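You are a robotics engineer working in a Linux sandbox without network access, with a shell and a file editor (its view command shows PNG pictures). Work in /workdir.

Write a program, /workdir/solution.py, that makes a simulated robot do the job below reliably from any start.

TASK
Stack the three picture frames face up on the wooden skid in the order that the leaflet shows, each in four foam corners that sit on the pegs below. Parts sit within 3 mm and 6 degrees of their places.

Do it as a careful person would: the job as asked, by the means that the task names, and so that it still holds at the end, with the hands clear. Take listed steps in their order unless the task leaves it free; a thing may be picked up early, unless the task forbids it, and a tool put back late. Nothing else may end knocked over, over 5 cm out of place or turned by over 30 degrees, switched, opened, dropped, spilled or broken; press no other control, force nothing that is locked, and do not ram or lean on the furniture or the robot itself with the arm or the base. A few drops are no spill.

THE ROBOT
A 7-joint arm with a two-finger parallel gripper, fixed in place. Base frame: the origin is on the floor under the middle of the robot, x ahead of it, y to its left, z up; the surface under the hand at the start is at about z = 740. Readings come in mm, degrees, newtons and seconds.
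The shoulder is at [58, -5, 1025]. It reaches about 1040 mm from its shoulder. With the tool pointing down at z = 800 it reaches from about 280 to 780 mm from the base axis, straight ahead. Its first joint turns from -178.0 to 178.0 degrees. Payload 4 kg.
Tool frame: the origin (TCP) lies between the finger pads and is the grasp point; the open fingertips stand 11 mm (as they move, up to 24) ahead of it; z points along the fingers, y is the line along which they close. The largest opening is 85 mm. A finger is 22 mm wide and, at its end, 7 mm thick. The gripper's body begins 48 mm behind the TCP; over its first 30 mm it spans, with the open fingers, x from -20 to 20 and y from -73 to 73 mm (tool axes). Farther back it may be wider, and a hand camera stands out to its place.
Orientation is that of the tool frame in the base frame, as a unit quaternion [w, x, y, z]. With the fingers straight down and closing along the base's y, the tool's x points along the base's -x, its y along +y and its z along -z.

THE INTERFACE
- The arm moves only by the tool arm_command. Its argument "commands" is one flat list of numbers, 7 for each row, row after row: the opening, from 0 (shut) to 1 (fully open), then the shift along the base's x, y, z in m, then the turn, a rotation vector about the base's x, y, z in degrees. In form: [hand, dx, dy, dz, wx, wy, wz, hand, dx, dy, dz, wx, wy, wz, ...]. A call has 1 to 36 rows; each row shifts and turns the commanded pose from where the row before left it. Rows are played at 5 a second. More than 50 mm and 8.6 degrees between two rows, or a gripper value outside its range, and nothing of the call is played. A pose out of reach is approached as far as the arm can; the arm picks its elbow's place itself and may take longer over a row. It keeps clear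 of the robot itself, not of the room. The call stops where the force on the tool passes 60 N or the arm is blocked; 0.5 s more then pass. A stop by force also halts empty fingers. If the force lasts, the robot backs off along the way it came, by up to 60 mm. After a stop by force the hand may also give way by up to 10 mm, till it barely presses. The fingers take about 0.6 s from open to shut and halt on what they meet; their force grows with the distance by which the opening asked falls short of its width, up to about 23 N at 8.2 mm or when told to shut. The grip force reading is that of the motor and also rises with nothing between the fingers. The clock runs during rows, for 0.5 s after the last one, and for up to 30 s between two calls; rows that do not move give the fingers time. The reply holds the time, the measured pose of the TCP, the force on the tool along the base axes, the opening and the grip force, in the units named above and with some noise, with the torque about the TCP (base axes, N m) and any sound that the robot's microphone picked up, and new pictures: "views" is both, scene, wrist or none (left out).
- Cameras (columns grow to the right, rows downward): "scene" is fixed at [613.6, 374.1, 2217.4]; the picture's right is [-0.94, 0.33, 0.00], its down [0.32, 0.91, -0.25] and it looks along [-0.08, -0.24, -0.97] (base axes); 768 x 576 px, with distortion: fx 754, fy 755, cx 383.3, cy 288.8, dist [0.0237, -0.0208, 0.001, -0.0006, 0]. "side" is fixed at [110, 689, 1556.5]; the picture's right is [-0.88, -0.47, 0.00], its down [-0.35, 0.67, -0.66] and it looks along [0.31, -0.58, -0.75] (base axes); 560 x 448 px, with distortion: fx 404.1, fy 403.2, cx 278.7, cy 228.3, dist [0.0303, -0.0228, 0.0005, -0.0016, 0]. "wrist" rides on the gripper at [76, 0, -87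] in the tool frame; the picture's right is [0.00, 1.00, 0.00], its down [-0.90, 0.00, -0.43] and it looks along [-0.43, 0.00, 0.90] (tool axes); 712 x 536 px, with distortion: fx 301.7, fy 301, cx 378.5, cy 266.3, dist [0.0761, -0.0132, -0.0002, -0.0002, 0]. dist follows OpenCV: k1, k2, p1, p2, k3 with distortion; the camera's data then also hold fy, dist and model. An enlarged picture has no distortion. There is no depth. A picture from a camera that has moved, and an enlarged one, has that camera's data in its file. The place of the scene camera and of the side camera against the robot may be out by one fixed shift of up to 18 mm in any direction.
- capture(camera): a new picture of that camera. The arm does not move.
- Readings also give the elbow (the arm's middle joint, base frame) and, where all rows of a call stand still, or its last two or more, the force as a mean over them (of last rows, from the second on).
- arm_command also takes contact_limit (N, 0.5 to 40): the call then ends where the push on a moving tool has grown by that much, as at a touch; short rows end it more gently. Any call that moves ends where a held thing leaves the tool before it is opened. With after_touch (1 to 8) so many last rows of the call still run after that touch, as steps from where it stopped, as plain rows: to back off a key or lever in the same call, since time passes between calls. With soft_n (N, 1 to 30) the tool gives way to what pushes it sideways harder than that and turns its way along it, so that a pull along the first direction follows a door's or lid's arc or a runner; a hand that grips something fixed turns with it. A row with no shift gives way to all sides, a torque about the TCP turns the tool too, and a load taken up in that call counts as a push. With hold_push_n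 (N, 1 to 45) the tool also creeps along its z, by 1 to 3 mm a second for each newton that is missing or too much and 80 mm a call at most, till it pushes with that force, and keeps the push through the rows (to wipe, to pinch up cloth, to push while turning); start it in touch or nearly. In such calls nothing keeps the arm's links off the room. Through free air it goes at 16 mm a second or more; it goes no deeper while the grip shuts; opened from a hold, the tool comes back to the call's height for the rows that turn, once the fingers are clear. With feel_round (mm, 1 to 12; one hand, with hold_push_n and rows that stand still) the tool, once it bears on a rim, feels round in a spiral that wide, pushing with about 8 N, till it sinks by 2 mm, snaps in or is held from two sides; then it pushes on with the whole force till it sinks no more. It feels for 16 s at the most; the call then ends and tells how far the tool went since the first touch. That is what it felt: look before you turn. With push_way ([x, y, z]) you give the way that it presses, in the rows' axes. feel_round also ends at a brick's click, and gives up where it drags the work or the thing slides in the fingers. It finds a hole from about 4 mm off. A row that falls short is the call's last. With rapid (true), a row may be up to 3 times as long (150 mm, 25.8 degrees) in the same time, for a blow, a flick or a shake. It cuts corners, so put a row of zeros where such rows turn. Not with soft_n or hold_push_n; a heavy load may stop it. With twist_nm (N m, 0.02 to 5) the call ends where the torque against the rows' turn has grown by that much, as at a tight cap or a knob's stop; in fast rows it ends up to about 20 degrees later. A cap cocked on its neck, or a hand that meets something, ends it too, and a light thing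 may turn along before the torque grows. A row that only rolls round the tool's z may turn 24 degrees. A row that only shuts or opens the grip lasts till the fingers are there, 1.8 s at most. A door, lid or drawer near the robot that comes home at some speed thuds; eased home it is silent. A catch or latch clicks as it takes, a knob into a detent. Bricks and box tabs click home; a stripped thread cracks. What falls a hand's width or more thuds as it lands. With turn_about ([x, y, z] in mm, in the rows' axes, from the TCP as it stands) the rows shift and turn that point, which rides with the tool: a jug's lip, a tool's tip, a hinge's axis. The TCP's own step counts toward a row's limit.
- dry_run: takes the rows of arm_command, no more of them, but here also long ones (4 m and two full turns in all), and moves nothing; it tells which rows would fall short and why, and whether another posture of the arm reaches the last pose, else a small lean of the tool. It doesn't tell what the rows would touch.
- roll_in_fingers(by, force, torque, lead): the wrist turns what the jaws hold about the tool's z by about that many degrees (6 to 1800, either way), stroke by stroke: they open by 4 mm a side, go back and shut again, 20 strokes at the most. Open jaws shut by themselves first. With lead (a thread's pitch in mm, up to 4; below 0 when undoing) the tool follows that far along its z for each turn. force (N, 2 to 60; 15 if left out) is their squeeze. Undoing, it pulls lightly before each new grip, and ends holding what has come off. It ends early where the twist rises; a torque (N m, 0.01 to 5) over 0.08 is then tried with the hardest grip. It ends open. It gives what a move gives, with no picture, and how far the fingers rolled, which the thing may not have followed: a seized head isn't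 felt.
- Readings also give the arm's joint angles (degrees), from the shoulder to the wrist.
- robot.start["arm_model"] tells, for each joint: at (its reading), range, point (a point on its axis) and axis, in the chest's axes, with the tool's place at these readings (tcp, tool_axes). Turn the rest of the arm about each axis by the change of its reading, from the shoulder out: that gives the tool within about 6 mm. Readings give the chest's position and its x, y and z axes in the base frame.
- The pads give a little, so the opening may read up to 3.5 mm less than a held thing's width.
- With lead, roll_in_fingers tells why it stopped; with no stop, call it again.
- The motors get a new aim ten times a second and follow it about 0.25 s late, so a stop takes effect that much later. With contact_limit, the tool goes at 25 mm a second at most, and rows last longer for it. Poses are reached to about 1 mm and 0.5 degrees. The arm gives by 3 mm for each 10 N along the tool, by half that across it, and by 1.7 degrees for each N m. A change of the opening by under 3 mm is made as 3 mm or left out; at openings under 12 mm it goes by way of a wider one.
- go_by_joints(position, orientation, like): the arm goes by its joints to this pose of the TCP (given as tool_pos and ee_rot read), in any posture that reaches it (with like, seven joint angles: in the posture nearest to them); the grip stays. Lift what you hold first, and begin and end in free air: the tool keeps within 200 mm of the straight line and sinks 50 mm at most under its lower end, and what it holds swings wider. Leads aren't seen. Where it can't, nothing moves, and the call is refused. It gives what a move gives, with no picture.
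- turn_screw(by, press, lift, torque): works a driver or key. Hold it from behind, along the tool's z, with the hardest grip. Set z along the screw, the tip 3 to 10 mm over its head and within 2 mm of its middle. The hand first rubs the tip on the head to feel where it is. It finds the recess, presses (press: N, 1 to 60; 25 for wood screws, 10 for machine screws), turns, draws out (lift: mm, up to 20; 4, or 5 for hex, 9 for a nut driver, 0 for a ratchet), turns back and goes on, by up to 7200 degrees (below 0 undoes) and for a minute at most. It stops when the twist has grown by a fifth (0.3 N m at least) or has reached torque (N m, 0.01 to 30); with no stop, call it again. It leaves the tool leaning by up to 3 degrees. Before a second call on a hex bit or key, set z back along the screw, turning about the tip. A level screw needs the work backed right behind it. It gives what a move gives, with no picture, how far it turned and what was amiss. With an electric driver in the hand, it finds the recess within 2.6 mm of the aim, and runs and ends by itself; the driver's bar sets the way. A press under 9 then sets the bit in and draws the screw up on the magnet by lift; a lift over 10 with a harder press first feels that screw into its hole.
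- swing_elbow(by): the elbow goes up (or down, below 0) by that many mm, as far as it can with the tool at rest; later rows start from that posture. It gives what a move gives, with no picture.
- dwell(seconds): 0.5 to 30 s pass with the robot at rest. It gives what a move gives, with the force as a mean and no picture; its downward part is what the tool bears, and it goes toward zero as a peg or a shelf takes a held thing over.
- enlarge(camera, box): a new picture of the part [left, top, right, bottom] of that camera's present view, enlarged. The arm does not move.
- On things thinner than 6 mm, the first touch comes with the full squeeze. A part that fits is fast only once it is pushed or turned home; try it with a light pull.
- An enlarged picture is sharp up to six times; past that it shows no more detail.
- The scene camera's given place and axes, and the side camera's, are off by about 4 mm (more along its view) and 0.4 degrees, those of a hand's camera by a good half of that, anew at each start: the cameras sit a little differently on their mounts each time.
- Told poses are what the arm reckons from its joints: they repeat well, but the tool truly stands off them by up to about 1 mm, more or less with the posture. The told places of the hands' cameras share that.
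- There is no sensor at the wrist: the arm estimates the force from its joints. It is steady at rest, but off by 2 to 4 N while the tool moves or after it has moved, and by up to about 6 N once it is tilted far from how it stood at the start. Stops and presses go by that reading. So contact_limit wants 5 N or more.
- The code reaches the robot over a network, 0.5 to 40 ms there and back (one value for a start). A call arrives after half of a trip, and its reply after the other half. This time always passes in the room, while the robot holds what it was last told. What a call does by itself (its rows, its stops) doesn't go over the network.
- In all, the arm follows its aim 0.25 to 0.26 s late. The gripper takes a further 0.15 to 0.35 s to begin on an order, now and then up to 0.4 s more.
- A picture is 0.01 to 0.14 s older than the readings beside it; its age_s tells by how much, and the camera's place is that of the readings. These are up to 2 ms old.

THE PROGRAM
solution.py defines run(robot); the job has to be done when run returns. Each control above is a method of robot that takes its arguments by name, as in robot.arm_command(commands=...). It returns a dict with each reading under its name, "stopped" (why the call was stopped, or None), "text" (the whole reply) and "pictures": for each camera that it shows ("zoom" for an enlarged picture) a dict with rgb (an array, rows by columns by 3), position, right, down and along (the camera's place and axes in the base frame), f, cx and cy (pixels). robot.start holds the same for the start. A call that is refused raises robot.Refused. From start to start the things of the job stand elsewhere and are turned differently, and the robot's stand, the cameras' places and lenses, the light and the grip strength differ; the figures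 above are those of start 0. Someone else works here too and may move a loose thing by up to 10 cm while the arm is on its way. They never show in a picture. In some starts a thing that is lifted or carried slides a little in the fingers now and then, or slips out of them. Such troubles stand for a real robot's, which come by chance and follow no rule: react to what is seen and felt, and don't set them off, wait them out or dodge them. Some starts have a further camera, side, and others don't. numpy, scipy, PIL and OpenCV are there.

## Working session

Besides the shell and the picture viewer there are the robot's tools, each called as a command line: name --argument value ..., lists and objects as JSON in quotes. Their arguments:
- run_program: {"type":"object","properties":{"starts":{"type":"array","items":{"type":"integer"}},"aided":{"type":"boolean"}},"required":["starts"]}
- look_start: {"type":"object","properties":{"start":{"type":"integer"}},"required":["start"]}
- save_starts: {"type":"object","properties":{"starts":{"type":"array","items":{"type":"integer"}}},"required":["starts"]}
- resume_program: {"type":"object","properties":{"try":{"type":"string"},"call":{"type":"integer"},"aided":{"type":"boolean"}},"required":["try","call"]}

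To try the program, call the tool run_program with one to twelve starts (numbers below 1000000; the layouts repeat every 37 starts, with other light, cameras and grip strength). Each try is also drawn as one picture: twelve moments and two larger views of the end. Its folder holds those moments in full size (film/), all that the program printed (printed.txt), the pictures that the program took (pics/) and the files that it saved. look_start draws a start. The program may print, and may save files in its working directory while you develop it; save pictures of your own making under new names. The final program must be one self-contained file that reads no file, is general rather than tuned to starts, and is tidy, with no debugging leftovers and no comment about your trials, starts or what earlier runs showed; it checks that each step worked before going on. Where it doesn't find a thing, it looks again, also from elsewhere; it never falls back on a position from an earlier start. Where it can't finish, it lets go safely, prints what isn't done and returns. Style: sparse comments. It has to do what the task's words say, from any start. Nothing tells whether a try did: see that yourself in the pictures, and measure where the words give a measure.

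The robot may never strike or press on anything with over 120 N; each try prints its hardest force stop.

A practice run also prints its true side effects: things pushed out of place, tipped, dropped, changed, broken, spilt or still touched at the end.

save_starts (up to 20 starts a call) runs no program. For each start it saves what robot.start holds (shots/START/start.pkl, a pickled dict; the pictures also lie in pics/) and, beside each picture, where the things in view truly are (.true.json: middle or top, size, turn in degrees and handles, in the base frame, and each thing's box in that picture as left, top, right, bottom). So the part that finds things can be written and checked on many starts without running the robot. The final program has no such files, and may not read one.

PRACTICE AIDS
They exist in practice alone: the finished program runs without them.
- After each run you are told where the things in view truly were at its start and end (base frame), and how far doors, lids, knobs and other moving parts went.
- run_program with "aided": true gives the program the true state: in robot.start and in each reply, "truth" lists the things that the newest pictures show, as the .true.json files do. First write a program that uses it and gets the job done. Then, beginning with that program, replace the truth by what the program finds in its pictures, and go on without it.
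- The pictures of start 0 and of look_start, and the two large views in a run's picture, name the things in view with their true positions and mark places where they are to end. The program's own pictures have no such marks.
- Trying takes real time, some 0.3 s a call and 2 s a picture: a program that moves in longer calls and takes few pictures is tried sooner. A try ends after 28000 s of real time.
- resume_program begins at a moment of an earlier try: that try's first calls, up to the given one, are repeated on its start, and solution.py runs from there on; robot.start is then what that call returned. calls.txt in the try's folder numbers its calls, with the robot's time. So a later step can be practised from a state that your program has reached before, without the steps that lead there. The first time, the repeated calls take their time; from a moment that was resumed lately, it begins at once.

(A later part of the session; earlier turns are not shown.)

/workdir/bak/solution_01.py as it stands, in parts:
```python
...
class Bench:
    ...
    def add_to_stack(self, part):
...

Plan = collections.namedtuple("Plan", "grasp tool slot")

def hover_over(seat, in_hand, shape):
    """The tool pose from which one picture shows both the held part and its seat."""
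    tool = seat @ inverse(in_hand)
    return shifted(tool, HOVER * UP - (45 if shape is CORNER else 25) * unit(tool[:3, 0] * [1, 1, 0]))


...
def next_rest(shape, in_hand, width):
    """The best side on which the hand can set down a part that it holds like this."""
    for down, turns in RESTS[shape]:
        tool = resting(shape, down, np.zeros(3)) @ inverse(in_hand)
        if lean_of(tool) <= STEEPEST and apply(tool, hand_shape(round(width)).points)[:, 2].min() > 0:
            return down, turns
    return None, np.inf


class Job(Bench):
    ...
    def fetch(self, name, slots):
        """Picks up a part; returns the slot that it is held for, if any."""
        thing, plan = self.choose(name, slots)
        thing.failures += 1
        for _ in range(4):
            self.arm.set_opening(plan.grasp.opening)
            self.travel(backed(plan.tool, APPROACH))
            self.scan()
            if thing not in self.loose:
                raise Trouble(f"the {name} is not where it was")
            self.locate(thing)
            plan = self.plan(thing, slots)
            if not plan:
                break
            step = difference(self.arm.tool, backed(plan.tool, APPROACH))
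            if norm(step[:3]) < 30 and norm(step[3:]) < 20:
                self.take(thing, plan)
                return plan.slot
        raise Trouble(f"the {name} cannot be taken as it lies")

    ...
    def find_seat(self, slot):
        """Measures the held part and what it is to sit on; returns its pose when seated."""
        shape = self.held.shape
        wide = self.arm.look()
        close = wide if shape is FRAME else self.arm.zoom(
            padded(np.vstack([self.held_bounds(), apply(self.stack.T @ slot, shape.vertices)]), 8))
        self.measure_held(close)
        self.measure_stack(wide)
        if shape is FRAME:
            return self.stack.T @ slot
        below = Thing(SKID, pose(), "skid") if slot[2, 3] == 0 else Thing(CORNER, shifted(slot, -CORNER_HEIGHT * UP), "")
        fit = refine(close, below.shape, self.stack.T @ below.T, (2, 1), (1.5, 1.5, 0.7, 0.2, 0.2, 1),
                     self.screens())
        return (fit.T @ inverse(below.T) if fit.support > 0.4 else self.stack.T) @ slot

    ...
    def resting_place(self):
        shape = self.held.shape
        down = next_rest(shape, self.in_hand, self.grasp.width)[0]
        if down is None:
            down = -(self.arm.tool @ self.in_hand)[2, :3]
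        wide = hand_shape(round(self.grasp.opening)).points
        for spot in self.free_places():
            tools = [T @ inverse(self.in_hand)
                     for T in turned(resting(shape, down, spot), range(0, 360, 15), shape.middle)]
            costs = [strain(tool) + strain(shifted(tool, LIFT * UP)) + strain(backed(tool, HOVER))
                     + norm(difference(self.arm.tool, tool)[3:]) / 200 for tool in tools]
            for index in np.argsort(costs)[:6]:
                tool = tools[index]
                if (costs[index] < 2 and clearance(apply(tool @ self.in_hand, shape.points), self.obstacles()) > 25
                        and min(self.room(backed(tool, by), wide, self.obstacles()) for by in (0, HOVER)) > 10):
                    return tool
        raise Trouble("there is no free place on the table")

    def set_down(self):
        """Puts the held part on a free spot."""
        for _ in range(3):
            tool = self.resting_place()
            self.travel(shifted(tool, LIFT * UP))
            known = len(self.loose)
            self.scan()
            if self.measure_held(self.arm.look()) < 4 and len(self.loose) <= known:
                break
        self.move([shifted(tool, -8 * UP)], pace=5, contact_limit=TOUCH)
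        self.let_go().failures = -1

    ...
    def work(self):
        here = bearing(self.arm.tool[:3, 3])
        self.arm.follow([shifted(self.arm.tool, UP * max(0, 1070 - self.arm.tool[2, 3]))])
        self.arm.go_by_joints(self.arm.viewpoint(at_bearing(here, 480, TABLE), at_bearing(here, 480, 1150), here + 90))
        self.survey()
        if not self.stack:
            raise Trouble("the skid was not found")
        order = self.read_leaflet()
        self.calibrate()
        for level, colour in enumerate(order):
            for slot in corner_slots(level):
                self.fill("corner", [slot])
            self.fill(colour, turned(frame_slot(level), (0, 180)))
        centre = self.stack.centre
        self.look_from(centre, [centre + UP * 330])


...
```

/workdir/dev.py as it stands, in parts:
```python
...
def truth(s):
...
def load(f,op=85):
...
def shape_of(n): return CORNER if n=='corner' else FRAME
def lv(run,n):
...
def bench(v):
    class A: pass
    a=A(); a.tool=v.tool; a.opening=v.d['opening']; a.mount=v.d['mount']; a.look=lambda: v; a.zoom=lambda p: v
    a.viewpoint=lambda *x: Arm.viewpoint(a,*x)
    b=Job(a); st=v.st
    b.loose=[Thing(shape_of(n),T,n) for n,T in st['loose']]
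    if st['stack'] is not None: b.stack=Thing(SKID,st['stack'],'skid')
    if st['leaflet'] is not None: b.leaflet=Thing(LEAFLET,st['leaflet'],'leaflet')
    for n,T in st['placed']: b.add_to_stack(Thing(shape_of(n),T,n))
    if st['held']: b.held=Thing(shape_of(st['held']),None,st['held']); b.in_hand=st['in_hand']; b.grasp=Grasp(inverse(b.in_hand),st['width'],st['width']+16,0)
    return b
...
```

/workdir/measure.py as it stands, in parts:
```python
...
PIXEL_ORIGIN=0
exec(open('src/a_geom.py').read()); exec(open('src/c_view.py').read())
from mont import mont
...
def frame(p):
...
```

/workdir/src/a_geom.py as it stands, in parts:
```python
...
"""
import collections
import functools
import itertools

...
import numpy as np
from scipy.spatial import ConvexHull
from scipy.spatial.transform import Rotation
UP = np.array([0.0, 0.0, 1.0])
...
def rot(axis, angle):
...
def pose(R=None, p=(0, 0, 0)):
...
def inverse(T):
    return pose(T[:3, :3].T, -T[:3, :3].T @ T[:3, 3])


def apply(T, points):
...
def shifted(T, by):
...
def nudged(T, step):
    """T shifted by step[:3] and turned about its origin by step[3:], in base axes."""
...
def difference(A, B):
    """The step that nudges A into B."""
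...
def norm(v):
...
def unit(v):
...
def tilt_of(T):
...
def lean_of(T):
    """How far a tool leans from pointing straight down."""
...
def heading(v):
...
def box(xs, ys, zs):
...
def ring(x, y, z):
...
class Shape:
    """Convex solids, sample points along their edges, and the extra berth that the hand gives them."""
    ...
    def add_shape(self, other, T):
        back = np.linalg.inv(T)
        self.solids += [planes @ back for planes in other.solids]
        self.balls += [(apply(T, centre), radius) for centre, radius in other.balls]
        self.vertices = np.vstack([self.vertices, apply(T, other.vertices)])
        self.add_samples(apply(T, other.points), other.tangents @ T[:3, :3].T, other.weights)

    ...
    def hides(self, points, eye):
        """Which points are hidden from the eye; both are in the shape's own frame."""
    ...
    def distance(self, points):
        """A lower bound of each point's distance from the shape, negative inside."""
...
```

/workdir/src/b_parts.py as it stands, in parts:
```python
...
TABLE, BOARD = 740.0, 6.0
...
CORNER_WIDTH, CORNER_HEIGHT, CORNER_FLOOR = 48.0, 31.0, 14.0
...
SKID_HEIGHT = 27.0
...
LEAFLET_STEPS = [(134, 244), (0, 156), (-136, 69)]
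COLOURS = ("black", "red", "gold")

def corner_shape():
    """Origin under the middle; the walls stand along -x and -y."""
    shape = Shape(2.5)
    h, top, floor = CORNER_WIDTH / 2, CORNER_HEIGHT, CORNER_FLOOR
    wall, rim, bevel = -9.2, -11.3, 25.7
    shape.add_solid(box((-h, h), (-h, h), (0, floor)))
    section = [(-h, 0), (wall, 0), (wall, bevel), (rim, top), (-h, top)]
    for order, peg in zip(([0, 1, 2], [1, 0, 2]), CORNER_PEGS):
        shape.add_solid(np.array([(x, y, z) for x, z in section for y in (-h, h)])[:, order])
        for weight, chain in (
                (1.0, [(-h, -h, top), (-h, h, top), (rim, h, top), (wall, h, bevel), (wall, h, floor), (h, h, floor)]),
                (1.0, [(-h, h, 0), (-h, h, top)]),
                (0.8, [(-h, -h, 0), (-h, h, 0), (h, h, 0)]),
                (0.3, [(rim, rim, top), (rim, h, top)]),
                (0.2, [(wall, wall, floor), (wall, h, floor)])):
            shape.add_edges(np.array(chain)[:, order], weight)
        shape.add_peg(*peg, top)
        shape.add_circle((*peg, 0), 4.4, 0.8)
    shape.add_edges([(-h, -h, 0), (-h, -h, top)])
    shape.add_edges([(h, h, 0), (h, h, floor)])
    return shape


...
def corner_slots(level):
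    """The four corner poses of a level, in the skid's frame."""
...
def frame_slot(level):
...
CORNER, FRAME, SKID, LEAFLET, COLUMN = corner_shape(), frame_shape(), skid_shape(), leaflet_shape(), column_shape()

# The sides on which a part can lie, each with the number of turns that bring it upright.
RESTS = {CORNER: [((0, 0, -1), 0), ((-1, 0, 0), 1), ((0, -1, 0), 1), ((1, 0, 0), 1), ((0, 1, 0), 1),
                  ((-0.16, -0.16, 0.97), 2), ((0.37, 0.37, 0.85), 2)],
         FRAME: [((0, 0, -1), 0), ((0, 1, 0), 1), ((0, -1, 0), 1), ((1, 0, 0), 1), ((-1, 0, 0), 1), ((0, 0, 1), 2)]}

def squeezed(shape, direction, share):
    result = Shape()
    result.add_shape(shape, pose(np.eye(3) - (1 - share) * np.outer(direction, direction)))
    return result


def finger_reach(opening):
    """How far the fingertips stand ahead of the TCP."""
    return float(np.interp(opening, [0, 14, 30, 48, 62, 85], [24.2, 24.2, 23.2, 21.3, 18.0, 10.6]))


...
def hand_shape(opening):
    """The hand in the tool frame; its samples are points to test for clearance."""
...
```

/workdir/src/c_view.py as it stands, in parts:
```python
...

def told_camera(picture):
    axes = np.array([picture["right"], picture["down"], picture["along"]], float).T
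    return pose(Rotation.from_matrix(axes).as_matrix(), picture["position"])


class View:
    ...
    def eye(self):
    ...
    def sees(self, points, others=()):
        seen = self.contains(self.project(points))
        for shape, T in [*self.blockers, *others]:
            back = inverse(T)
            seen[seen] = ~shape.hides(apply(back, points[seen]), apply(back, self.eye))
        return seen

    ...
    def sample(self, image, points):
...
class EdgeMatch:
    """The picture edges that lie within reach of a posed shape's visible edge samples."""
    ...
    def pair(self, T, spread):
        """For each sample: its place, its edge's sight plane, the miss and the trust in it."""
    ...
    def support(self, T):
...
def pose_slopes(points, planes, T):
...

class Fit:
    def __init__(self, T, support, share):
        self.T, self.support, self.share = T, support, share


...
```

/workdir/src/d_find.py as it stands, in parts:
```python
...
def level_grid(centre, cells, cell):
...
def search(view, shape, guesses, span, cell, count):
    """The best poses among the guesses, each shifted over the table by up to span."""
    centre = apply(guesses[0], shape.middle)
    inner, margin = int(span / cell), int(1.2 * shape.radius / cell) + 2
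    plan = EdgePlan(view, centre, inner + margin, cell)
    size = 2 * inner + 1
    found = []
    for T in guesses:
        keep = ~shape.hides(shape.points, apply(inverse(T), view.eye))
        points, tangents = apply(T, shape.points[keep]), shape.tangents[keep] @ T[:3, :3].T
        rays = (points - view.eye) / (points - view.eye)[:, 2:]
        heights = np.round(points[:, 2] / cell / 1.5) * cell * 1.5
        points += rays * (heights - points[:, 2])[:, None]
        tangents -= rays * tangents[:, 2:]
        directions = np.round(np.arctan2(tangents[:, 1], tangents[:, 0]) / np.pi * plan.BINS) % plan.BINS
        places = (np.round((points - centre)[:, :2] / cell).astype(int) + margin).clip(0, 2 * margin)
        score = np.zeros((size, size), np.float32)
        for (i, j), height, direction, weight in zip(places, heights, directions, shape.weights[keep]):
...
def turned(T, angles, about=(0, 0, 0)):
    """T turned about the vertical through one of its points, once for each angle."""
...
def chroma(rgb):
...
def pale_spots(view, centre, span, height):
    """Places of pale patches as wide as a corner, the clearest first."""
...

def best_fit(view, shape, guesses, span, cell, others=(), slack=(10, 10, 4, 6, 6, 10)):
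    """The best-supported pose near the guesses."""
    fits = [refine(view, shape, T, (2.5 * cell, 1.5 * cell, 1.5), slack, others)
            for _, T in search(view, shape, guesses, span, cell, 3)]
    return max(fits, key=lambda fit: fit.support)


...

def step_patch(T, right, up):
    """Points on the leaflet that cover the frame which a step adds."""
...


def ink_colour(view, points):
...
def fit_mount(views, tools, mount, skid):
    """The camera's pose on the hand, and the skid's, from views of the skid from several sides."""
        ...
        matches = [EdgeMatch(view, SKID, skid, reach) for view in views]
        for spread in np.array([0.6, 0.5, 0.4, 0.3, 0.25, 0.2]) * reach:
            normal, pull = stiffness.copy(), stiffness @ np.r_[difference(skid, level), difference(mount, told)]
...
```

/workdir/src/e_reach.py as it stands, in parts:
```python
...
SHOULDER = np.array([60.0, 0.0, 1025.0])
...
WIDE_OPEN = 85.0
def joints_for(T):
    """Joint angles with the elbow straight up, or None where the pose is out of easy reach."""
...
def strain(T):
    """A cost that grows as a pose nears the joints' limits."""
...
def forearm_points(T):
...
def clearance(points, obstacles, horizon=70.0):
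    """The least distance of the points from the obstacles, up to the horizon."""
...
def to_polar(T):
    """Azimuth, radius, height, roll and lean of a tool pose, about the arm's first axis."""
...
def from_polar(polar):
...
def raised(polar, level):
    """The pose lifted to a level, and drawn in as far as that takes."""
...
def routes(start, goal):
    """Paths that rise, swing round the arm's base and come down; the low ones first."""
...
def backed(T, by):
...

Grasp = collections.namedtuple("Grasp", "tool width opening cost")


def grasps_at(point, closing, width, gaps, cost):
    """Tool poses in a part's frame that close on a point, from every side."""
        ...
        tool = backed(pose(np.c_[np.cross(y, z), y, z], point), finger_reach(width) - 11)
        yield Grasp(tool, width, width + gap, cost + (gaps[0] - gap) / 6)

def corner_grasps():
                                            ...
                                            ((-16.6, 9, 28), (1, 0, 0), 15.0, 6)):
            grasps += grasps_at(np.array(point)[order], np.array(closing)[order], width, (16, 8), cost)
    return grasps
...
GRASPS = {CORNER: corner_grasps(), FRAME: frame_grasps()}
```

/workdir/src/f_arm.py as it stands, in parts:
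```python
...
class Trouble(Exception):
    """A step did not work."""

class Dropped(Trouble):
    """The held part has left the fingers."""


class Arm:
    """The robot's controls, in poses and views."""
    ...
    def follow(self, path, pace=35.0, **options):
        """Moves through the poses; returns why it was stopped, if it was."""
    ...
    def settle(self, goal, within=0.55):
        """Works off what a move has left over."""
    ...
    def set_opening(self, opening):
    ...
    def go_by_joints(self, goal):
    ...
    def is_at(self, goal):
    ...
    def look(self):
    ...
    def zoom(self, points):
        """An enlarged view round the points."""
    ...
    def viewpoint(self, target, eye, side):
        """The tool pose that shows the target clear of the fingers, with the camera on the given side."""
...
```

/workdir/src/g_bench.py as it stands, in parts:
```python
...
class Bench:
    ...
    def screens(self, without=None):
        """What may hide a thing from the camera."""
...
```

```bash
cd /workdir; cat > ed.py <<'E'
def sub(f,a,b,n=1):
    f='/workdir/src/'+f; s=open(f).read(); assert s.count(a)==n,(f,a,s.count(a)); open(f,'w').write(s.replace(a,b))
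def cut(f,a,b,new=''):
    f='/workdir/src/'+f; s=open(f).read(); assert s.count(a)==1,(f,a,s.count(a)); i=s.index(a); j=s.index(b,i) if b else len(s); open(f,'w').write(s[:i]+new+s[j:])
E
python3 - <<'E'
from ed import *
sub('a_geom.py',"back = np.linalg.inv(T)\n","back = inverse(T)\n")
sub('a_geom.py',"    return pose(T[:3, :3].T, -T[:3, :3].T @ T[:3, 3])","    return np.linalg.inv(T)")
cut('b_parts.py','def squeezed(','def finger_reach')
cut('c_view.py','class Fit:',None,'''def squashed(T, along, share):
    return T @ pose(np.eye(3) - share * np.outer(along, along))


Fit = collections.namedtuple("Fit", "T support share")


def refine(view, shape, T, reaches, slack, others=(), axes=np.eye(3), soft=np.zeros(3)):
    """Pulls a pose onto the picture's edges.

    slack is how far it may be off along and about the axes; the shape may be squashed along soft.
    """
    prior, squash = T, 0.0
    to_axes = block_diag(axes.T, axes.T, 1)
    stiffness = to_axes.T @ np.diag(1 / np.square([*slack, 0.04])) @ to_axes
    for reach in reaches:
        match = EdgeMatch(view, shape, squashed(T, soft, squash), reach, others)
        for spread in NARROWING * reach:
            points, planes, misses, trust = match.pair(squashed(T, soft, squash), spread)
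            J = np.c_[pose_slopes(points, planes, T), -(planes @ T[:3, :3] @ soft) * (match.local @ soft)]
            weighted = J.T * trust * match.weights / (2 * max(spread, 0.6 * match.pixel)) ** 2
            step = np.linalg.solve(weighted @ J + stiffness,
                                   stiffness @ [*difference(T, prior), -squash] - weighted @ misses)
            T, squash = nudged(T, step[:6]), squash + step[6]
    global SQ; SQ=squash
    return Fit(T, match.support(squashed(T, soft, squash)), match.share)


''')
sub('c_view.py','''def told_camera(''','''NARROWING = np.array([0.6, 0.5, 0.4, 0.3, 0.25, 0.2])


def told_camera(''')
sub('d_find.py','np.array([0.6, 0.5, 0.4, 0.3, 0.25, 0.2])','NARROWING')
sub('a_geom.py','from scipy.spatial import ConvexHull','from scipy.linalg import block_diag\nfrom scipy.spatial import ConvexHull')
E
cat > t9.py <<'E'
import dev
from dev import *
import re
def nums(s): return np.array([float(x) for x in re.findall(r'-?\d+\.?\d*',s)])
for run in ('005_start0','006_start1','006_start2','006_start3'):
    lines=open(f'runs/{run}/log.txt').read().split('\n')
    for i,l in enumerate(lines):
        if '> press_home' in l: q=nums(l.split('press_home')[1]); seat=pose(rot('z',q[3]),q[:3])
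        if 'fit measure_held' in l: n=int(l.split(' v ')[1].split()[0])
        if '< press_home' in l:
            v=lv(run,n); b=bench(v)
            if v.st['held']!='corner' or v.d['call']>(270 if run[-1]=='2' else 70 if run[-1] in '13' else 999): continue
            R=v.tool[:3,:3]; soft=np.round(inverse(b.in_hand)[:3,1]); end=nums([x for x in lines[:i] if ' . ' in x][-1].split('[')[2])[:3]
            F=refine(v,CORNER,v.tool@b.in_hand,(4,2,1),(6,2,6,2,8,2),axes=R,soft=soft); sq=dev.SQ*48
            at=F.T[:3,3]+end-v.tool[:3,3]
            s=f"{run[-1]} v{n} op {v.d['opening']} sq {sq:.1f} sup {F.support:.2f} {l.split()[-1]:5s} at-seat {((at-seat[:3,3])@R).round(1)}"
            if 'True' in l:
                m=[x for x in lines[i:] if 'fit put' in x][0]; w=lv(run,int(m.split(' v ')[1].split()[0])); c=bench(w)
                G=refine(w,CORNER,seat,(4,2,1),(4,)*6,c.screens(c.loose[-1]),soft=soft)
                s+=f" | sq {dev.SQ*48:.1f} sup {G.support:.2f} final-seat {((G.T-seat)[:3,3]@R).round(1)} tilt {tilt_of(G.T):.1f} at-final {((at-G.T[:3,3])@R).round(1)}"
            print(s)
E
python3 t9.py
```

```text
0 v17 op 46.8 sq 0.9 sup 0.75 False at-seat [ 0.7 -0.4 -5.7]
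0 v20 op 46.8 sq 1.0 sup 0.75 False at-seat [ 0.9 -0.  -5.7]
0 v23 op 46.8 sq 0.9 sup 0.75 False at-seat [-0.1  0.6 -5.1]
0 v26 op 46.8 sq 1.0 sup 0.76 False at-seat [ 2.1  1.2 -5.9]
0 v29 op 46.8 sq 1.0 sup 0.75 True  at-seat [0.2 0.2 1.3] | sq -0.0 sup 0.74 final-seat [1.  0.3 0.8] tilt 0.2 at-final [-0.8 -0.1  0.5]
0 v35 op 46.8 sq 1.4 sup 0.74 True  at-seat [-0.2  0.7 -0.5] | sq -0.1 sup 0.80 final-seat [0.3 0.2 0.1] tilt 0.1 at-final [-0.5  0.5 -0.7]
0 v41 op 46.8 sq 1.3 sup 0.72 True  at-seat [-0.5 -0.  -0.9] | sq 0.0 sup 0.78 final-seat [ 0.4  0.3 -0.3] tilt 0.1 at-final [-0.9 -0.3 -0.6]
0 v47 op 46.8 sq 1.2 sup 0.75 True  at-seat [ 0.3 -0.  -0.1] | sq -0.1 sup 0.76 final-seat [0.1 0.3 0.1] tilt 0.3 at-final [ 0.2 -0.4 -0.2]
0 v58 op 46.8 sq 1.2 sup 0.70 True  at-seat [ 0.6  0.8 -0.1] | sq 0.0 sup 0.80 final-seat [ 1.2  0.5 -0.1] tilt 0.2 at-final [-0.6  0.3  0. ]
0 v64 op 46.8 sq 1.1 sup 0.81 True  at-seat [ 0.7 -1.   0.5] | sq -0.1 sup 0.73 final-seat [ 0.9 -0.6  0.4] tilt 0.2 at-final [-0.2 -0.4  0. ]
0 v70 op 46.8 sq 1.2 sup 0.79 True  at-seat [ 0.9 -0.4  0.7] | sq 0.0 sup 0.84 final-seat [ 0.8 -0.4  0.9] tilt 0.3 at-final [ 0.  -0.  -0.2]
0 v77 op 46.8 sq 1.2 sup 0.74 True  at-seat [0.6 0.3 0.7] | sq 0.0 sup 0.80 final-seat [0.7 0.6 0.8] tilt 0.2 at-final [-0.1 -0.3 -0.2]
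0 v88 op 47.3 sq 1.2 sup 0.70 True  at-seat [ 0.4  0.7 -0.7] | sq 0.0 sup 0.80 final-seat [ 1.   0.8 -0.3] tilt 0.2 at-final [-0.7 -0.  -0.4]
0 v95 op 46.8 sq 1.0 sup 0.82 False at-seat [ 0.5 -0.5 -7. ]
0 v98 op 46.8 sq 0.8 sup 0.82 False at-seat [ 0.1  0.  -6.9]
0 v101 op 46.8 sq 1.1 sup 0.82 False at-seat [ 1.2  0.2 -6.8]
0 v104 op 46.8 sq 1.0 sup 0.82 False at-seat [ 0.7  0.4 -7.1]
0 v107 op 46.8 sq 0.8 sup 0.81 True  at-seat [ 0.2 -0.1 -0.2] | sq -0.0 sup 0.68 final-seat [ 0.3 -0.4 -0.3] tilt 0.3 at-final [-0.1  0.4  0. ]
0 v117 op 46.8 sq 1.3 sup 0.72 True  at-seat [ 0.7 -0.7  0.8] | sq 0.1 sup 0.76 final-seat [ 1.3 -0.   1.1] tilt 0.2 at-final [-0.6 -0.6 -0.2]
0 v123 op 46.8 sq 1.1 sup 0.73 False at-seat [ 1.2  1.4 -4.7]
0 v126 op 46.8 sq 1.2 sup 0.74 True  at-seat [0.2 0.  1. ] | sq 0.0 sup 0.80 final-seat [ 0.6 -0.1  1.5] tilt 0.2 at-final [-0.4  0.1 -0.4]
1 v17 op 46.8 sq 1.5 sup 0.69 True  at-seat [-0.3  0.9  0.3] | sq -0.0 sup 0.83 final-seat [0.3 0.8 0.1] tilt 0.3 at-final [-0.6  0.1  0.2]
1 v23 op 45.6 sq 2.5 sup 0.74 False at-seat [-0.1  0.  -3.5]
1 v26 op 46.8 sq 1.3 sup 0.75 True  at-seat [-0.1  0.5 -1. ] | sq 1.0 sup 0.82 final-seat [0.1 0.3 0.1] tilt 0.1 at-final [-0.2  0.3 -1.1]
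2 v17 op 46.9 sq 1.6 sup 0.71 True  at-seat [ 0.3 -0.1 -0.5] | sq 0.0 sup 0.80 final-seat [ 0.4  0.1 -0.1] tilt 0.1 at-final [-0.2 -0.3 -0.4]
2 v23 op 46.9 sq 1.0 sup 0.79 True  at-seat [-0.8 -0.2  0.8] | sq -0.0 sup 0.83 final-seat [ 0.2 -0.3  0.7] tilt 0.1 at-final [-1.   0.1  0.1]
2 v29 op 46.9 sq 1.7 sup 0.77 True  at-seat [ 0.3  0.3 -0.7] | sq 0.1 sup 0.84 final-seat [0.2 0.7 0.2] tilt 0.3 at-final [ 0.1 -0.3 -0.9]
2 v35 op 46.9 sq 1.2 sup 0.77 True  at-seat [0.1 0.2 0.3] | sq 0.1 sup 0.80 final-seat [0.9 0.3 0.4] tilt 0.1 at-final [-0.8 -0.1 -0.1]
2 v46 op 46.9 sq 1.3 sup 0.76 True  at-seat [0.1 0.  0.2] | sq 0.1 sup 0.70 final-seat [ 0.1 -0.1  0.4] tilt 0.2 at-final [ 0.   0.1 -0.1]
2 v52 op 46.4 sq 1.6 sup 0.74 True  at-seat [ 0.3 -0.2 -0. ] | sq 0.1 sup 0.82 final-seat [ 0.3 -0.5  0.5] tilt 0.1 at-final [-0.   0.3 -0.5]
2 v61 op 46.4 sq 1.8 sup 0.77 True  at-seat [-0.9 -0.3 -0.8] | sq 0.4 sup 0.83 final-seat [-0.5 -0.4 -0. ] tilt 0.1 at-final [-0.4  0.1 -0.7]
2 v69 op 46.0 sq 1.8 sup 0.71 True  at-seat [-0.2  0.8  0.2] | sq 0.6 sup 0.83 final-seat [0.7 0.8 0.1] tilt 0.2 at-final [-0.9  0.1  0.2]
2 v87 op 46.0 sq 1.7 sup 0.76 True  at-seat [-0.5 -1.   1.3] | sq 0.8 sup 0.71 final-seat [ 0.6 -0.5  0.8] tilt 0.2 at-final [-1.  -0.5  0.5]
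3 v17 op 45.6 sq 2.3 sup 0.74 True  at-seat [ 0.4 -0.7  0.6] | sq 0.8 sup 0.77 final-seat [ 1.  -0.6  0. ] tilt 0.1 at-final [-0.6 -0.1  0.6]
3 v23 op 45.1 sq 2.6 sup 0.73 True  at-seat [-0.5 -0.1 -2. ] | sq 1.4 sup 0.76 final-seat [-0.1 -0.3  0.2] tilt 0.1 at-final [-0.4  0.2 -2.2]
```

```bash
cd /workdir; sed -n 1,30p t3.py; ls data/1; cat > t10.py <<'E'
from dev import *
G=box(*[np.linspace(-18,18,5)]*2,(6,16,25)); CORE=G[CORNER.distance(G)<-3]; print(len(CORE))
for s in range(12):
    out=[]
    for f in sorted(glob.glob(f'data/{s}/*.pkl')):
        try: v=load(f)
        except Exception as e: continue
        for t in truth(s):
            if 'corner' in t['name']:
                P=np.array(t['centre'])+box((-8,0,8),(-8,0,8),(-5,))
                if v.sees(P).all() and norm((v.eye-P[0])[:2])<300:
                    px=v.sample(v.rgb,P); r,b=chroma(px); out.append(np.c_[r,b,px.min(1)])
    o=np.vstack(out); print(s,len(o),*[np.percentile(o[:,k],[2,10,50,90,98]) for k in range(3)])
E
python3 t10.py
```

```text
from dev import *
r=np.vstack([np.load('v/r1.npy'),np.load('v/r2.npy')])
r=r[r[:,6]>.5]
for ok in (1,0,-1):
    x=r[r[:,2]==ok]; print(ok,len(x)); print(np.percentile(x[:,4:10],[0,2,10,50,90,98,100],axis=0))
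x=r[r[:,2]==0]; print(x[np.argsort(-(x[:,7]-x[:,8]))[:10]])
x=r[r[:,2]==1]; print(x[np.argsort((x[:,7]-x[:,8]))[:15]])
print(r[r[:,2]==-1])
leaflet_05.pkl
survey_00.pkl
survey_01.pkl
survey_02.pkl
survey_03.pkl
survey_04.pkl
43
0 234 [-0.01 -0.    0.    0.    0.01] [-0.04 -0.02 -0.01  0.    0.  ] [133.66 180.3  233.   254.   255.  ]
1 198 [0.04 0.04 0.04 0.05 0.05] [-0.05 -0.04 -0.03 -0.03 -0.03] [120.88 149.7  192.5  217.3  226.  ]
2 207 [-0.02 -0.02 -0.01 -0.01 -0.01] [-0.02 -0.02 -0.01 -0.01 -0.  ] [151.36 181.6  222.   237.   242.88]
3 162 [0.03 0.03 0.04 0.05 0.05] [-0.09 -0.07 -0.04 -0.02 -0.02] [134.   151.2  186.   203.9  210.78]
4 207 [-0.    0.    0.01  0.03  0.04] [-0.06 -0.04 -0.02 -0.01  0.  ] [104.12 133.8  184.   207.   221.28]
5 207 [-0.    0.    0.    0.01  0.02] [-0.04 -0.03 -0.02 -0.01 -0.01] [135.24 165.8  205.   225.4  238.76]
6 189 [-0.01 -0.01  0.    0.01  0.02] [0.01 0.02 0.03 0.04 0.04] [174.28 201.   224.   242.2  250.24]
7 198 [-0.05 -0.04 -0.03 -0.02 -0.02] [-0.01 -0.01  0.    0.    0.01] [116.82 167.   214.   237.3  248.06]
8 171 [-0.03 -0.02 -0.02 -0.01  0.  ] [-0.01  0.    0.02  0.03  0.03] [130.6 181.  229.  248.  255. ]
9 243 [0.01 0.02 0.02 0.03 0.04] [-0.05 -0.04 -0.02 -0.01 -0.01] [132.36 158.2  203.   225.8  234.16]
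10 216 [-0.    0.    0.02  0.03  0.03] [-0.01 -0.01  0.    0.    0.01] [168. 203. 238. 253. 255.]
11 198 [0.04 0.04 0.05 0.06 0.06] [-0.08 -0.06 -0.05 -0.04 -0.03] [131.64 150.   201.   224.3  233.  ]
```

```bash
cd /workdir; python3 - <<'E'
from ed import *
sub('c_view.py','    global SQ; SQ=squash\n','')
sub('d_find.py','''        keep = ~shape.hides(shape.points, apply(inverse(T), view.eye))
''','''        keep = some[~shape.hides(shape.points[some], apply(inverse(T), view.eye))]
''')
sub('d_find.py','''    size = 2 * inner + 1
''','''    size = 2 * inner + 1
    some = np.arange(0, len(shape.points), 1 if len(guesses) < 100 else len(shape.points) // 170)
''')
cut('d_find.py','def best_fit(','def step_patch','''def merit(fit):
    return fit.share * (fit.support - 0.4)


def fits_near(view, shape, guesses, span, cell, others, count=3):
    """Poses near the guesses that suit the picture, the best first."""
    reaches, slack = (2.5 * cell, 1.5 * cell, 1.5), (15, 15, 15, 12, 12, 12)
    fits = [refine(view, shape, T, reaches, slack, others) for _, T in search(view, shape, guesses, span, cell, count)]
    best = max(fits, key=merit).T
    for axis, angle in itertools.product("xy", (-9, 9)):
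        tipped = best @ pose(rot(axis, angle), shape.middle) @ pose(p=-shape.middle)
        fits.append(refine(view, shape, tipped, reaches, slack, others))
    return sorted(fits, key=merit, reverse=True)


def resting(shape, down, place):
    """The shape's pose with its middle over a place and its side that faces down on that level."""
    R = Rotation.align_vectors([-UP], [unit(np.array(down, float))])[0].as_matrix()
    return pose(R, [*(place - R @ shape.middle)[:2], place[2] - (shape.vertices @ R[2]).min()])


def all_directions(count):
    k = np.arange(count) + 0.5
    z, angle = 1 - 2 * k / count, k * np.pi * (3 - np.sqrt(5))
    return np.c_[np.sqrt(1 - z * z) * np.cos(angle), np.sqrt(1 - z * z) * np.sin(angle), z]


def foam_share(view, points):
    pixels = view.sample(view.rgb, points)
    red, blue = chroma(pixels)
    return np.mean((np.abs(red) < 0.14) & (np.abs(blue) < 0.2) & (pixels.min(axis=1) > 70))


def colour_name(red, blue):
    return "red" if red > 0.35 else "gold" if blue < -0.18 else "black"


def name_by_colour(view, shape, T, others):
    points = apply(T, CORES[shape])
    points = points[view.sees(points, others)]
    if len(points) < len(CORES[shape]) / 5:
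        return None
    if shape is CORNER:
        return "corner" if foam_share(view, points) > 0.7 else None
    red, blue = chroma(view.sample(view.rgb, points))
    return colour_name(np.median(red), np.percentile(blue, 25))


''')
sub('b_parts.py','''# The sides on which''','''# Points inside the parts, at which their colours are read.
CORES = {CORNER: np.vstack([box(*[(-18, -9, 0, 9, 18)] * 2, [7]), box([-18], (-18, -6, 6, 18), (16, 25)),
                            box((-6, 6, 18), [-18], (16, 25))]),
         FRAME: np.vstack([np.linspace(a, b, 20) for inset in (5, 9, 13, 17)
                           for a, b in itertools.pairwise(ring(80 - inset, 60 - inset, 15 - inset / 4))])}

# The sides on which''')
E
python3 --version
cat > src/g_bench.py <<'E'
# ---------------------------------------------------------------- the table and what is on it

class Thing:
    def __init__(self, shape, T, name):
        self.shape, self.T, self.name = shape, T, name
        self.failed_grips = []

    @property
    def centre(self):
        return apply(self.T, self.shape.middle)

    @property
    def bounds(self):
        return apply(self.T, self.shape.vertices)

    @property
    def posed(self):
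        return self.shape, self.T


def bearing(point):
    return heading(point - SHOULDER)


def at_bearing(azimuth, radius, height):
    return SHOULDER * [1, 1, 0] + rot("z", azimuth) @ [radius, 0, height]


def within_reach(point):
    return 170 < norm((point - SHOULDER)[:2]) < 1000


def padded(points, by):
    return (points[:, None] + box((-by, by), (-by, by), [0])).reshape(-1, 3)


def eyes_over(point, height, offsets):
    """Camera places over a point, shifted outward and to the left as seen from the robot."""
    return [[*point[:2], height] + rot("z", bearing(point)) @ [*offset, 0] for offset in offsets]


def gap_between(shape, A, B):
    return norm(apply(A, shape.vertices) - apply(B, shape.vertices)).max()


class Bench:
    """Knows where the things are and moves the hand among them."""

    def __init__(self, arm):
        self.arm = arm
        self.loose, self.placed, self.ground = [], [], []
        self.stack = self.leaflet = None
        self.held = self.in_hand = self.grasp = None

    def obstacles(self, *without):
        things = [thing for thing in (*self.loose, self.stack, self.leaflet) if thing and thing not in without]
        return [thing.posed for thing in things] + [(COLUMN, pose(p=SHOULDER))]

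    def screens(self, *without):
        """What may hide a thing from the camera."""
        return self.obstacles(*without) + ([(self.held.shape, self.arm.tool @ self.in_hand)] if self.held else [])

    def named(self, name):
        return [thing for thing in self.loose if thing.name == name]

    def missing(self):
        known = [thing.name for thing in (*self.loose, *self.placed, self.stack, self.held) if thing]
        return collections.Counter(["skid", *COLOURS, *["corner"] * 12]) - collections.Counter(known)

    def set_placed(self, parts):
        """The parts' poses are in the skid's frame."""
        self.placed = parts
        self.stack.shape = Shape()
        for shape, T in [(SKID, pose()), *(part.posed for part in parts)]:
            self.stack.shape.add_shape(shape, T)

    def loosen(self, first):
        """From this one on, the placed parts count as loose again."""
        self.loose += [Thing(part.shape, self.stack.T @ part.T, part.name) for part in self.placed[first:]]
        self.set_placed(self.placed[:first])

    def is_on_stack(self, thing):
        x, y, z = apply(inverse(self.stack.T) @ thing.T, thing.shape.points).T
        return bool(np.any((np.abs(x) < 98) & (np.abs(y) < 78) & (z > 0)))

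    def room(self, tool, points, obstacles):
        if joints_for(tool) is None:
            return -np.inf
        return min(clearance(apply(tool, points), obstacles), clearance(forearm_points(tool), obstacles) - 50)

    def load_points(self):
        points = hand_shape(round(self.arm.opening)).points
        return np.vstack([points, apply(self.in_hand, self.held.shape.points[::3])]) if self.held else points

    def route(self, goal):
        points, obstacles = self.load_points(), self.obstacles()
        ends = [(tool, clearance(apply(tool, points), obstacles) - 1.5) for tool in (self.arm.tool, goal)]
        lowest = min(TABLE + 55, *(apply(tool, points)[:, 2].min() - 3 for tool, _ in ends))

        def is_safe(tool):
            margin = min(15, *(room + 0.1 * max(0, norm((tool - end)[:2, 3]) - 30) for end, room in ends))
            return apply(tool, points)[:, 2].min() >= lowest and self.room(tool, points, obstacles) >= margin

        for path in routes(self.arm.tool, goal):
            if all(joints_for(tool) is not None for tool in path[1:]) and all(map(is_safe, path[1:])):
                return path
        raise NoWay("there is no clear way")

    def move(self, path, **options):
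        stopped = self.arm.follow(path, **options)
        self.check_hold(stopped)
        return stopped

    def check_hold(self, stopped=None):
        if self.held and (self.arm.opening < self.grasp.width - 8 or "left the tool" in str(stopped)):
            part, self.held = self.held, None
            raise Trouble(f"the {title(part.name)} slipped out of the fingers")

    def rise(self, by):
        self.move([from_polar(raised(to_polar(self.arm.tool), self.arm.tool[2, 3] + by))])

    def travel(self, goal):
        for _ in range(3):
            if self.move(self.route(goal)):
                raise Trouble("the arm was stopped on its way")
            self.mind_elbow(not self.arm.is_at(goal))
            if self.arm.is_at(goal):
                return
        raise NoWay("the arm did not arrive")

    def mind_elbow(self, stuck):
        """Brings an elbow that has drifted aside back up; the hand dips meanwhile."""
        drift = abs(self.arm.joints[2])
        if stuck or drift > 22:
            dip = min(8 + 0.012 * drift ** 2, 65)
            spare = min(self.room(self.arm.tool, self.load_points(), self.obstacles()),
                        apply(self.arm.tool, self.load_points())[:, 2].min() - TABLE - BOARD)
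            if spare < dip and (stuck or drift > 45):
                self.rise(dip)
            elif spare < dip:
                return
            self.arm.go_by_joints(self.arm.tool)
            self.check_hold()

    def look_from(self, target, eyes, rolls=(90, -90, 45, -45, 0, 130, -130)):
        """Goes to the first viewpoint that can be reached."""
        for eye, roll in itertools.product(eyes, rolls):
            tool = self.arm.viewpoint(target, eye, bearing(eye) + roll)
            if self.room(tool, self.load_points(), self.obstacles()) > 15:
                with contextlib.suppress(NoWay):
                    self.travel(tool)
                    return True
        return False


class Lookout(Bench):
    """Finds and measures the things with the hand's camera."""

    def shows(self, view, thing):
        others = self.screens(thing, self.stack, *self.loose) if thing is self.stack else self.screens(thing)
        return view.sees(padded(thing.centre[None], 0.5 * thing.shape.radius), others).all()

    def is_gone(self, view, thing):
        return self.shows(view, thing) and search(view, thing.shape, [thing.T], 10, 2.0, 1)[0][0] < 0.22

    def scan(self, thorough=False):
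        """Brings the list of things up to date from where the camera is."""
        view = self.arm.look()
        self.loose = [thing for thing in self.loose if not self.is_gone(view, thing)]
        span = min(view.eye[2] - TABLE, 420)
        if not self.stack:
            self.find_skid(view, span)
        elif self.is_gone(view, self.stack):
            self.follow_stack(view)
        self.find_frames(view, span)
        spots = [spot for spot in pale_spots(view, view.eye, 1.3 * span, TABLE + 23)
                 if self.is_unexplained(view, spot) and not self.find_corner(view, spot)]
        if thorough:
            self.find_tumbled(view, spots)

    def admit(self, view, shape, fit, least):
        """Lists a part if its edges, colour and place all agree."""
        name = name_by_colour(view, shape, fit.T, self.screens())
        if not name or fit.support < least or fit.share < 0.25:
            return False
        former = [] if shape is CORNER else self.named(name)
        points = apply(fit.T, shape.points)
        if (not (shape is CORNER or former or name in self.missing()) or points[:, 2].min() < TABLE - 10
                or clearance(points, self.obstacles(self.leaflet, *former)) < -5):
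            return False
        self.loose = [thing for thing in self.loose if thing not in former] + [Thing(shape, fit.T, name)]
        self.ground += list(points[::40, :2]) if shape is FRAME else [apply(fit.T, shape.middle)[:2]]
        return True

    def wide_search(self, view, shape, height, span, least):
        guesses = turned(pose(p=[*view.eye[:2], height]), range(0, 180, 3))
        for score, T in search(view, shape, guesses, span, 3.0, 4):
            if score > least and within_reach(T[:3, 3]):
                yield refine(view, shape, T, (8, 4, 2), (10, 10, 3, 2, 2, 5))

    def find_skid(self, view, span):
        for rough in self.wide_search(view, SKID, TABLE + SKID_HEIGHT, span, 0.5):
            close = self.arm.zoom(padded(apply(rough.T, SKID.vertices), 10))
            fit = refine(close, SKID, rough.T, (8, 4, 2, 1.5), (10, 10, 4, 1, 1, 5))
            if fit.support > 0.55 and fit.share > 0.6:
                self.stack = Thing(SKID, fit.T, "skid")
                self.ground += list(self.stack.bounds[:8, :2])
                return

    def follow_stack(self, view):
        """Finds the stack near its last place."""
        shape, screens = self.stack.shape, self.screens(self.stack)
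        found = search(view, shape, turned(self.stack.T, range(-90, 90, 3)), 130, 3.0, 3)
        fit = max((refine(view, shape, T, (8, 4, 2, 1.5), (10, 10, 1, 0.2, 0.2, 5), screens)
                   for T in [self.stack.T, *(T for _, T in found)]), key=merit)
        if fit.support > 0.45:
            self.stack.T = fit.T
        return fit.support > 0.45

    def find_frames(self, view, span):
        for fit in self.wide_search(view, FRAME, TABLE + BOARD, span, 0.62):
            if all(norm((fit.T - thing.T)[:2, 3]) > 15 for thing in self.loose if thing.shape is FRAME):
                self.admit(view, FRAME, fit, 0.35)

    def is_unexplained(self, view, spot):
        return (within_reach(spot) and view.sees(spot[None], self.screens())[0]
                and all(norm((thing.centre - spot)[:2]) > 32 for thing in self.named("corner"))
                and foam_share(view, padded(spot[None], 5)) > 0.4)

    def find_corner(self, view, spot):
        guesses = turned(pose(p=[*spot[:2], TABLE + BOARD / 2]), range(0, 360, 10))
        score, T = search(view, CORNER, guesses, 26, 2.0, 1)[0]
        if score < 0.36:
            return False
        close = self.arm.zoom(padded(apply(T, CORNER.vertices), 15))
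        fit = fits_near(close, CORNER, turned(T, range(0, 360, 10)), 10, 1.5, self.screens())[0]
        return self.admit(close, CORNER, fit, 0.62)

    def find_tumbled(self, view, spots):
        """Searches for missing parts that lie any way up, on the table or on the stack."""
        middle = view.eye + view.camera[:3, 2] * (TABLE - view.eye[2]) / view.camera[2, 2]
        table = [TABLE + BOARD / 2]
        regions = [(CORNER, spot, 26, table) for spot in spots[:4]] + [(FRAME, middle, 200, table)]
        if self.stack and self.shows(view, self.stack):
            levels = self.stack.T[2, 3] + CORNER_HEIGHT * np.arange(2 + (len(self.placed) - 1) // 5)
            regions += [(shape, self.stack.centre, 110, levels) for shape in (CORNER, FRAME)]
        for slanting, (shape, centre, span, levels) in itertools.product((False, True), regions):
            if set(self.missing()) & set(["corner"] if shape is CORNER else COLOURS):
                self.inspect(shape, centre, span, levels, slanting)

    def inspect(self, shape, centre, span, levels, slanting):
        places = np.array([[*centre[:2], level] for level in levels])
        view = self.arm.zoom(padded(places + 20 * UP, span + shape.radius))
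        cell, step, slants = (2.0, 12, 110) if shape is CORNER else (4.0, 6, 160)
        downs = all_directions(slants) if slanting else [down for down, _ in RESTS[shape]]
        guesses = [T for place, down in itertools.product(places, downs)
                   for T in turned(resting(shape, down, place), range(0, 360, step), shape.middle)]
        fits = fits_near(view, shape, guesses, span, cell, self.screens(), 12)
        return any(self.admit(view, shape, fit, 0.6) for fit in fits)

    def survey(self):
        """Sweeps over the table, again and from other places, till nothing is missing."""
        for sweep, (radius, height, rolls) in enumerate(((480, 1150, (90, 60)), (600, 1150, (-90, -60)),
                                                         (380, 1150, (60, 90)), (680, 1130, (0, 30)))):
            bearings = list(np.arange(-120, 121, 24) + 8 * sweep)
            while self.missing():
                here = bearing(self.arm.tool[:3, 3])
                known = [bearing(point) for point in np.c_[self.ground, np.zeros(len(self.ground))]] or [here]
                beyond = 24 + 10 * sweep
                ahead = [a for a in bearings if min(known) - beyond <= a <= max(known) + beyond]
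                if not ahead:
                    break
                azimuth = min(ahead, key=lambda a: abs(a - here) + abs(a - np.median(known)) / 2)
                bearings.remove(azimuth)
                eye = at_bearing(azimuth, radius, height)
                if self.look_from(at_bearing(azimuth, radius + 40 * sweep, TABLE), [eye], rolls):
                    self.scan(thorough=sweep > 0)

    def look_around(self, place):
        """Searches for what is missing, first round a place and then everywhere."""
        target = np.array([*place[:2], TABLE + 30])
        for index, eye in enumerate(eyes_over(place, 1110, ((0, 0), (-110, 0), (0, 130), (0, -130), (90, 0)))):
            side = 1 if index % 2 == 0 else -1
            if self.missing() and self.look_from(target, [eye], side * np.array([90, 45, -90, -45, 0])):
                self.scan(thorough=True)
        self.survey()

    def find_stack(self):
        """Measures the stack from above, even if it has been moved."""
        centre = self.stack.centre
        for eye in eyes_over(centre, centre[2] + 330, ((0, 0), (-70, 0), (-40, 90), (-40, -90))):
            if self.look_from(centre, [eye]) and self.follow_stack(self.arm.look()):
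                return
        raise Trouble("the skid cannot be found")

    def check_stack(self):
        """Whether all placed parts that show from above are still in their places."""
        self.find_stack()
        view = self.arm.zoom(padded(self.stack.bounds, 10))
        seats = [(part.shape, self.stack.T @ part.T) for part in self.placed]
        for index, (shape, seat) in enumerate(seats):
            others = self.screens(self.stack) + seats[:index] + seats[index + 1:]
            fit = refine(view, shape, seat, (4, 2, 1.5), (3, 3, 1.5, 2, 2, 4), others)
            if fit.share > 0.3 and (fit.support < 0.4 or gap_between(shape, fit.T, seat) > 4.5):
                self.loosen(index + 1)
                self.set_placed(self.placed[:index])
                return False
        return True

    def calibrate(self):
        """Finds how the camera really sits on the hand."""
        views, tools = [], []
        centre = self.stack.T[:3, 3]
        for roll in (90, 0, -90):
            if self.look_from(centre, eyes_over(centre, centre[2] + 330, ((0, 0), (-60, 0), (-120, 0))), [roll]):
                views.append(self.arm.zoom(padded(self.stack.bounds, 15)))
                tools.append(self.arm.tool)
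        if len(views) > 1:
            mount, skid, support = fit_mount(views, tools, self.arm.mount, self.stack.T)
            if support > 0.55:
                self.arm.mount, self.stack.T = mount, skid
                return True
        return False

    def read_leaflet(self):
        """The frames' colours from the bottom up."""
        behind = bearing(self.stack.T[:3, 3])
        for turn, height in itertools.product((0, 20, -20, 45, -45), (1210, 1270)):
            azimuth = behind + turn
            target = self.leaflet.centre if self.leaflet else at_bearing(azimuth, 760, TABLE + 130)
            if not self.look_from(target, [at_bearing(azimuth, radius, height) for radius in (370, 420)]):
                continue
            view = self.arm.look()
            facing = pose(rot("z", azimuth), at_bearing(azimuth, 700, TABLE))
            guesses = turned(facing, sorted(np.arange(-50, 51, 2.5), key=abs))
            T = search(view, LEAFLET, guesses, 240, 6.0, 1)[0][1]
            fit = refine(view, LEAFLET, T, (16, 8, 4, 2), (20, 20, 3, 0.5, 1, 5), axes=T[:3, :3])
            if fit.support < 0.6 or fit.share < 0.6:
                continue
            self.leaflet = Thing(LEAFLET, fit.T, "leaflet")
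            patches = [step_patch(fit.T, *step) for step in LEAFLET_STEPS]
            close = self.arm.zoom(np.vstack(patches))
            order = [ink_colour(close, patch) for patch in patches]
            if set(order) == set(COLOURS):
                return order
        raise Trouble("the leaflet could not be read")

    def locate(self, thing):
        """Measures a loose part from close by."""
        view = self.arm.zoom(padded(thing.bounds, 15))
        turns = range(0, 360, 10) if thing.shape is CORNER else range(-15, 16, 3)
        others = self.screens(thing)
        fit = fits_near(view, thing.shape, turned(thing.T, turns, thing.shape.middle), 16, 2.0, others)[0]
        if fit.support < 0.55 or name_by_colour(view, thing.shape, fit.T, others) != thing.name:
            self.loose.remove(thing)
            raise Trouble(f"the {title(thing.name)} is not where it was")
        thing.T = fit.T

    def measure_held(self, view):
        """Updates the held part's pose in the hand; returns how far it had slid, or None if it is unclear."""
        shape, tool = self.held.shape, self.arm.tool
        before = tool @ self.in_hand
        options = dict(slack=(6, 2, 6, 4, 8, 4), axes=tool[:3, :3], soft=self.grasp.soft)
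        fit = refine(view, shape, before, (4, 2, 1), **options)
        if fit.support < 0.62:
            grip = pose(p=(0, 0, finger_reach(self.grasp.width) - 11))
            slides = [tool @ grip @ pose(rot("y", angle), (x, 0, z)) @ inverse(grip) @ self.in_hand
                      for angle in (0, -12, 12, -25, 25) for x in (0, -7, 7) for z in (0, 7)]
            fit = max((refine(view, shape, T, (5, 3, 1), **options) for T in slides), key=lambda fit: fit.support)
        if fit.support < 0.45:
            return None
        self.in_hand = inverse(tool) @ fit.T
        return gap_between(shape, fit.T, before)

    def measure_stack(self, view):
        fit = refine(view, self.stack.shape, self.stack.T, (5, 2.5, 1.5), (6, 6, 1, 0.2, 0.2, 3),
                     self.screens(self.stack))
        if fit.support > 0.45:
            self.stack.T = fit.T
        return fit.support > 0.45


E
cat > src/h_job.py <<'E'
# ---------------------------------------------------------------- the job

APPROACH, LIFT, HOVER = 70.0, 60.0, 54.0
TOUCH = 6.0
STEEPEST = 58.0
PATIENCE = 14

Plan = collections.namedtuple("Plan", "grasp tool slot")


def hover_over(seat, in_hand, shape):
    """The tool pose from which one picture shows both the held part and its seat."""
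    tool = seat @ inverse(in_hand)
    return shifted(tool, HOVER * UP - (45 if shape is CORNER else 25) * unit(tool[:3, 0] * [1, 1, 0]))


def turns_needed(shape, T):
    return min(RESTS[shape], key=lambda rest: T[2, :3] @ unit(np.array(rest[0], float)))[1]


def next_rest(shape, in_hand, width):
    """The best side on which the hand can set down a part that it holds like this."""
    for down, turns in RESTS[shape]:
        tool = resting(shape, down, np.zeros(3)) @ inverse(in_hand)
        if lean_of(tool) <= STEEPEST and apply(tool, hand_shape(round(width)).points)[:, 2].min() > 0:
            return down, turns, lean_of(tool)
    return None, np.inf, 0


def are_alike(A, B):
    step = difference(A, B)
    return norm(step[:3]) < 12 and norm(step[3:]) < 25


class Job(Lookout):
    def options(self, thing, slots):
        """Grasps within reach, the best first; a grasp without a slot needs another one after it."""
        found = []
        turns = turns_needed(*thing.posed)
        for grasp in GRASPS[thing.shape]:
            tool = thing.T @ grasp.tool
            if lean_of(tool) > STEEPEST or joints_for(tool) is None:
                continue
            cost = (strain(tool) + strain(backed(tool, APPROACH)) + strain(shifted(tool, LIFT * UP))
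                    + grasp.cost + lean_of(tool) / 6 + norm(difference(self.arm.tool, tool)[3:]) / 120
                    + 8 * sum(are_alike(tool, failed) for failed in thing.failed_grips))
            in_hand = inverse(grasp.tool)
            if lean_of(grasp.tool) <= 21:
                for slot in slots:
                    seat = self.stack.T @ slot
                    total = cost + strain(seat @ grasp.tool) + strain(hover_over(seat, in_hand, thing.shape))
                    found.append((total, Plan(grasp, tool, slot)))
            _, after, lean = next_rest(thing.shape, in_hand, grasp.width)
            futile = 0 < turns <= after
            found.append((cost + 20 + 20 * after + 40 * futile + (lean / 20) ** 2, Plan(grasp, tool, None)))
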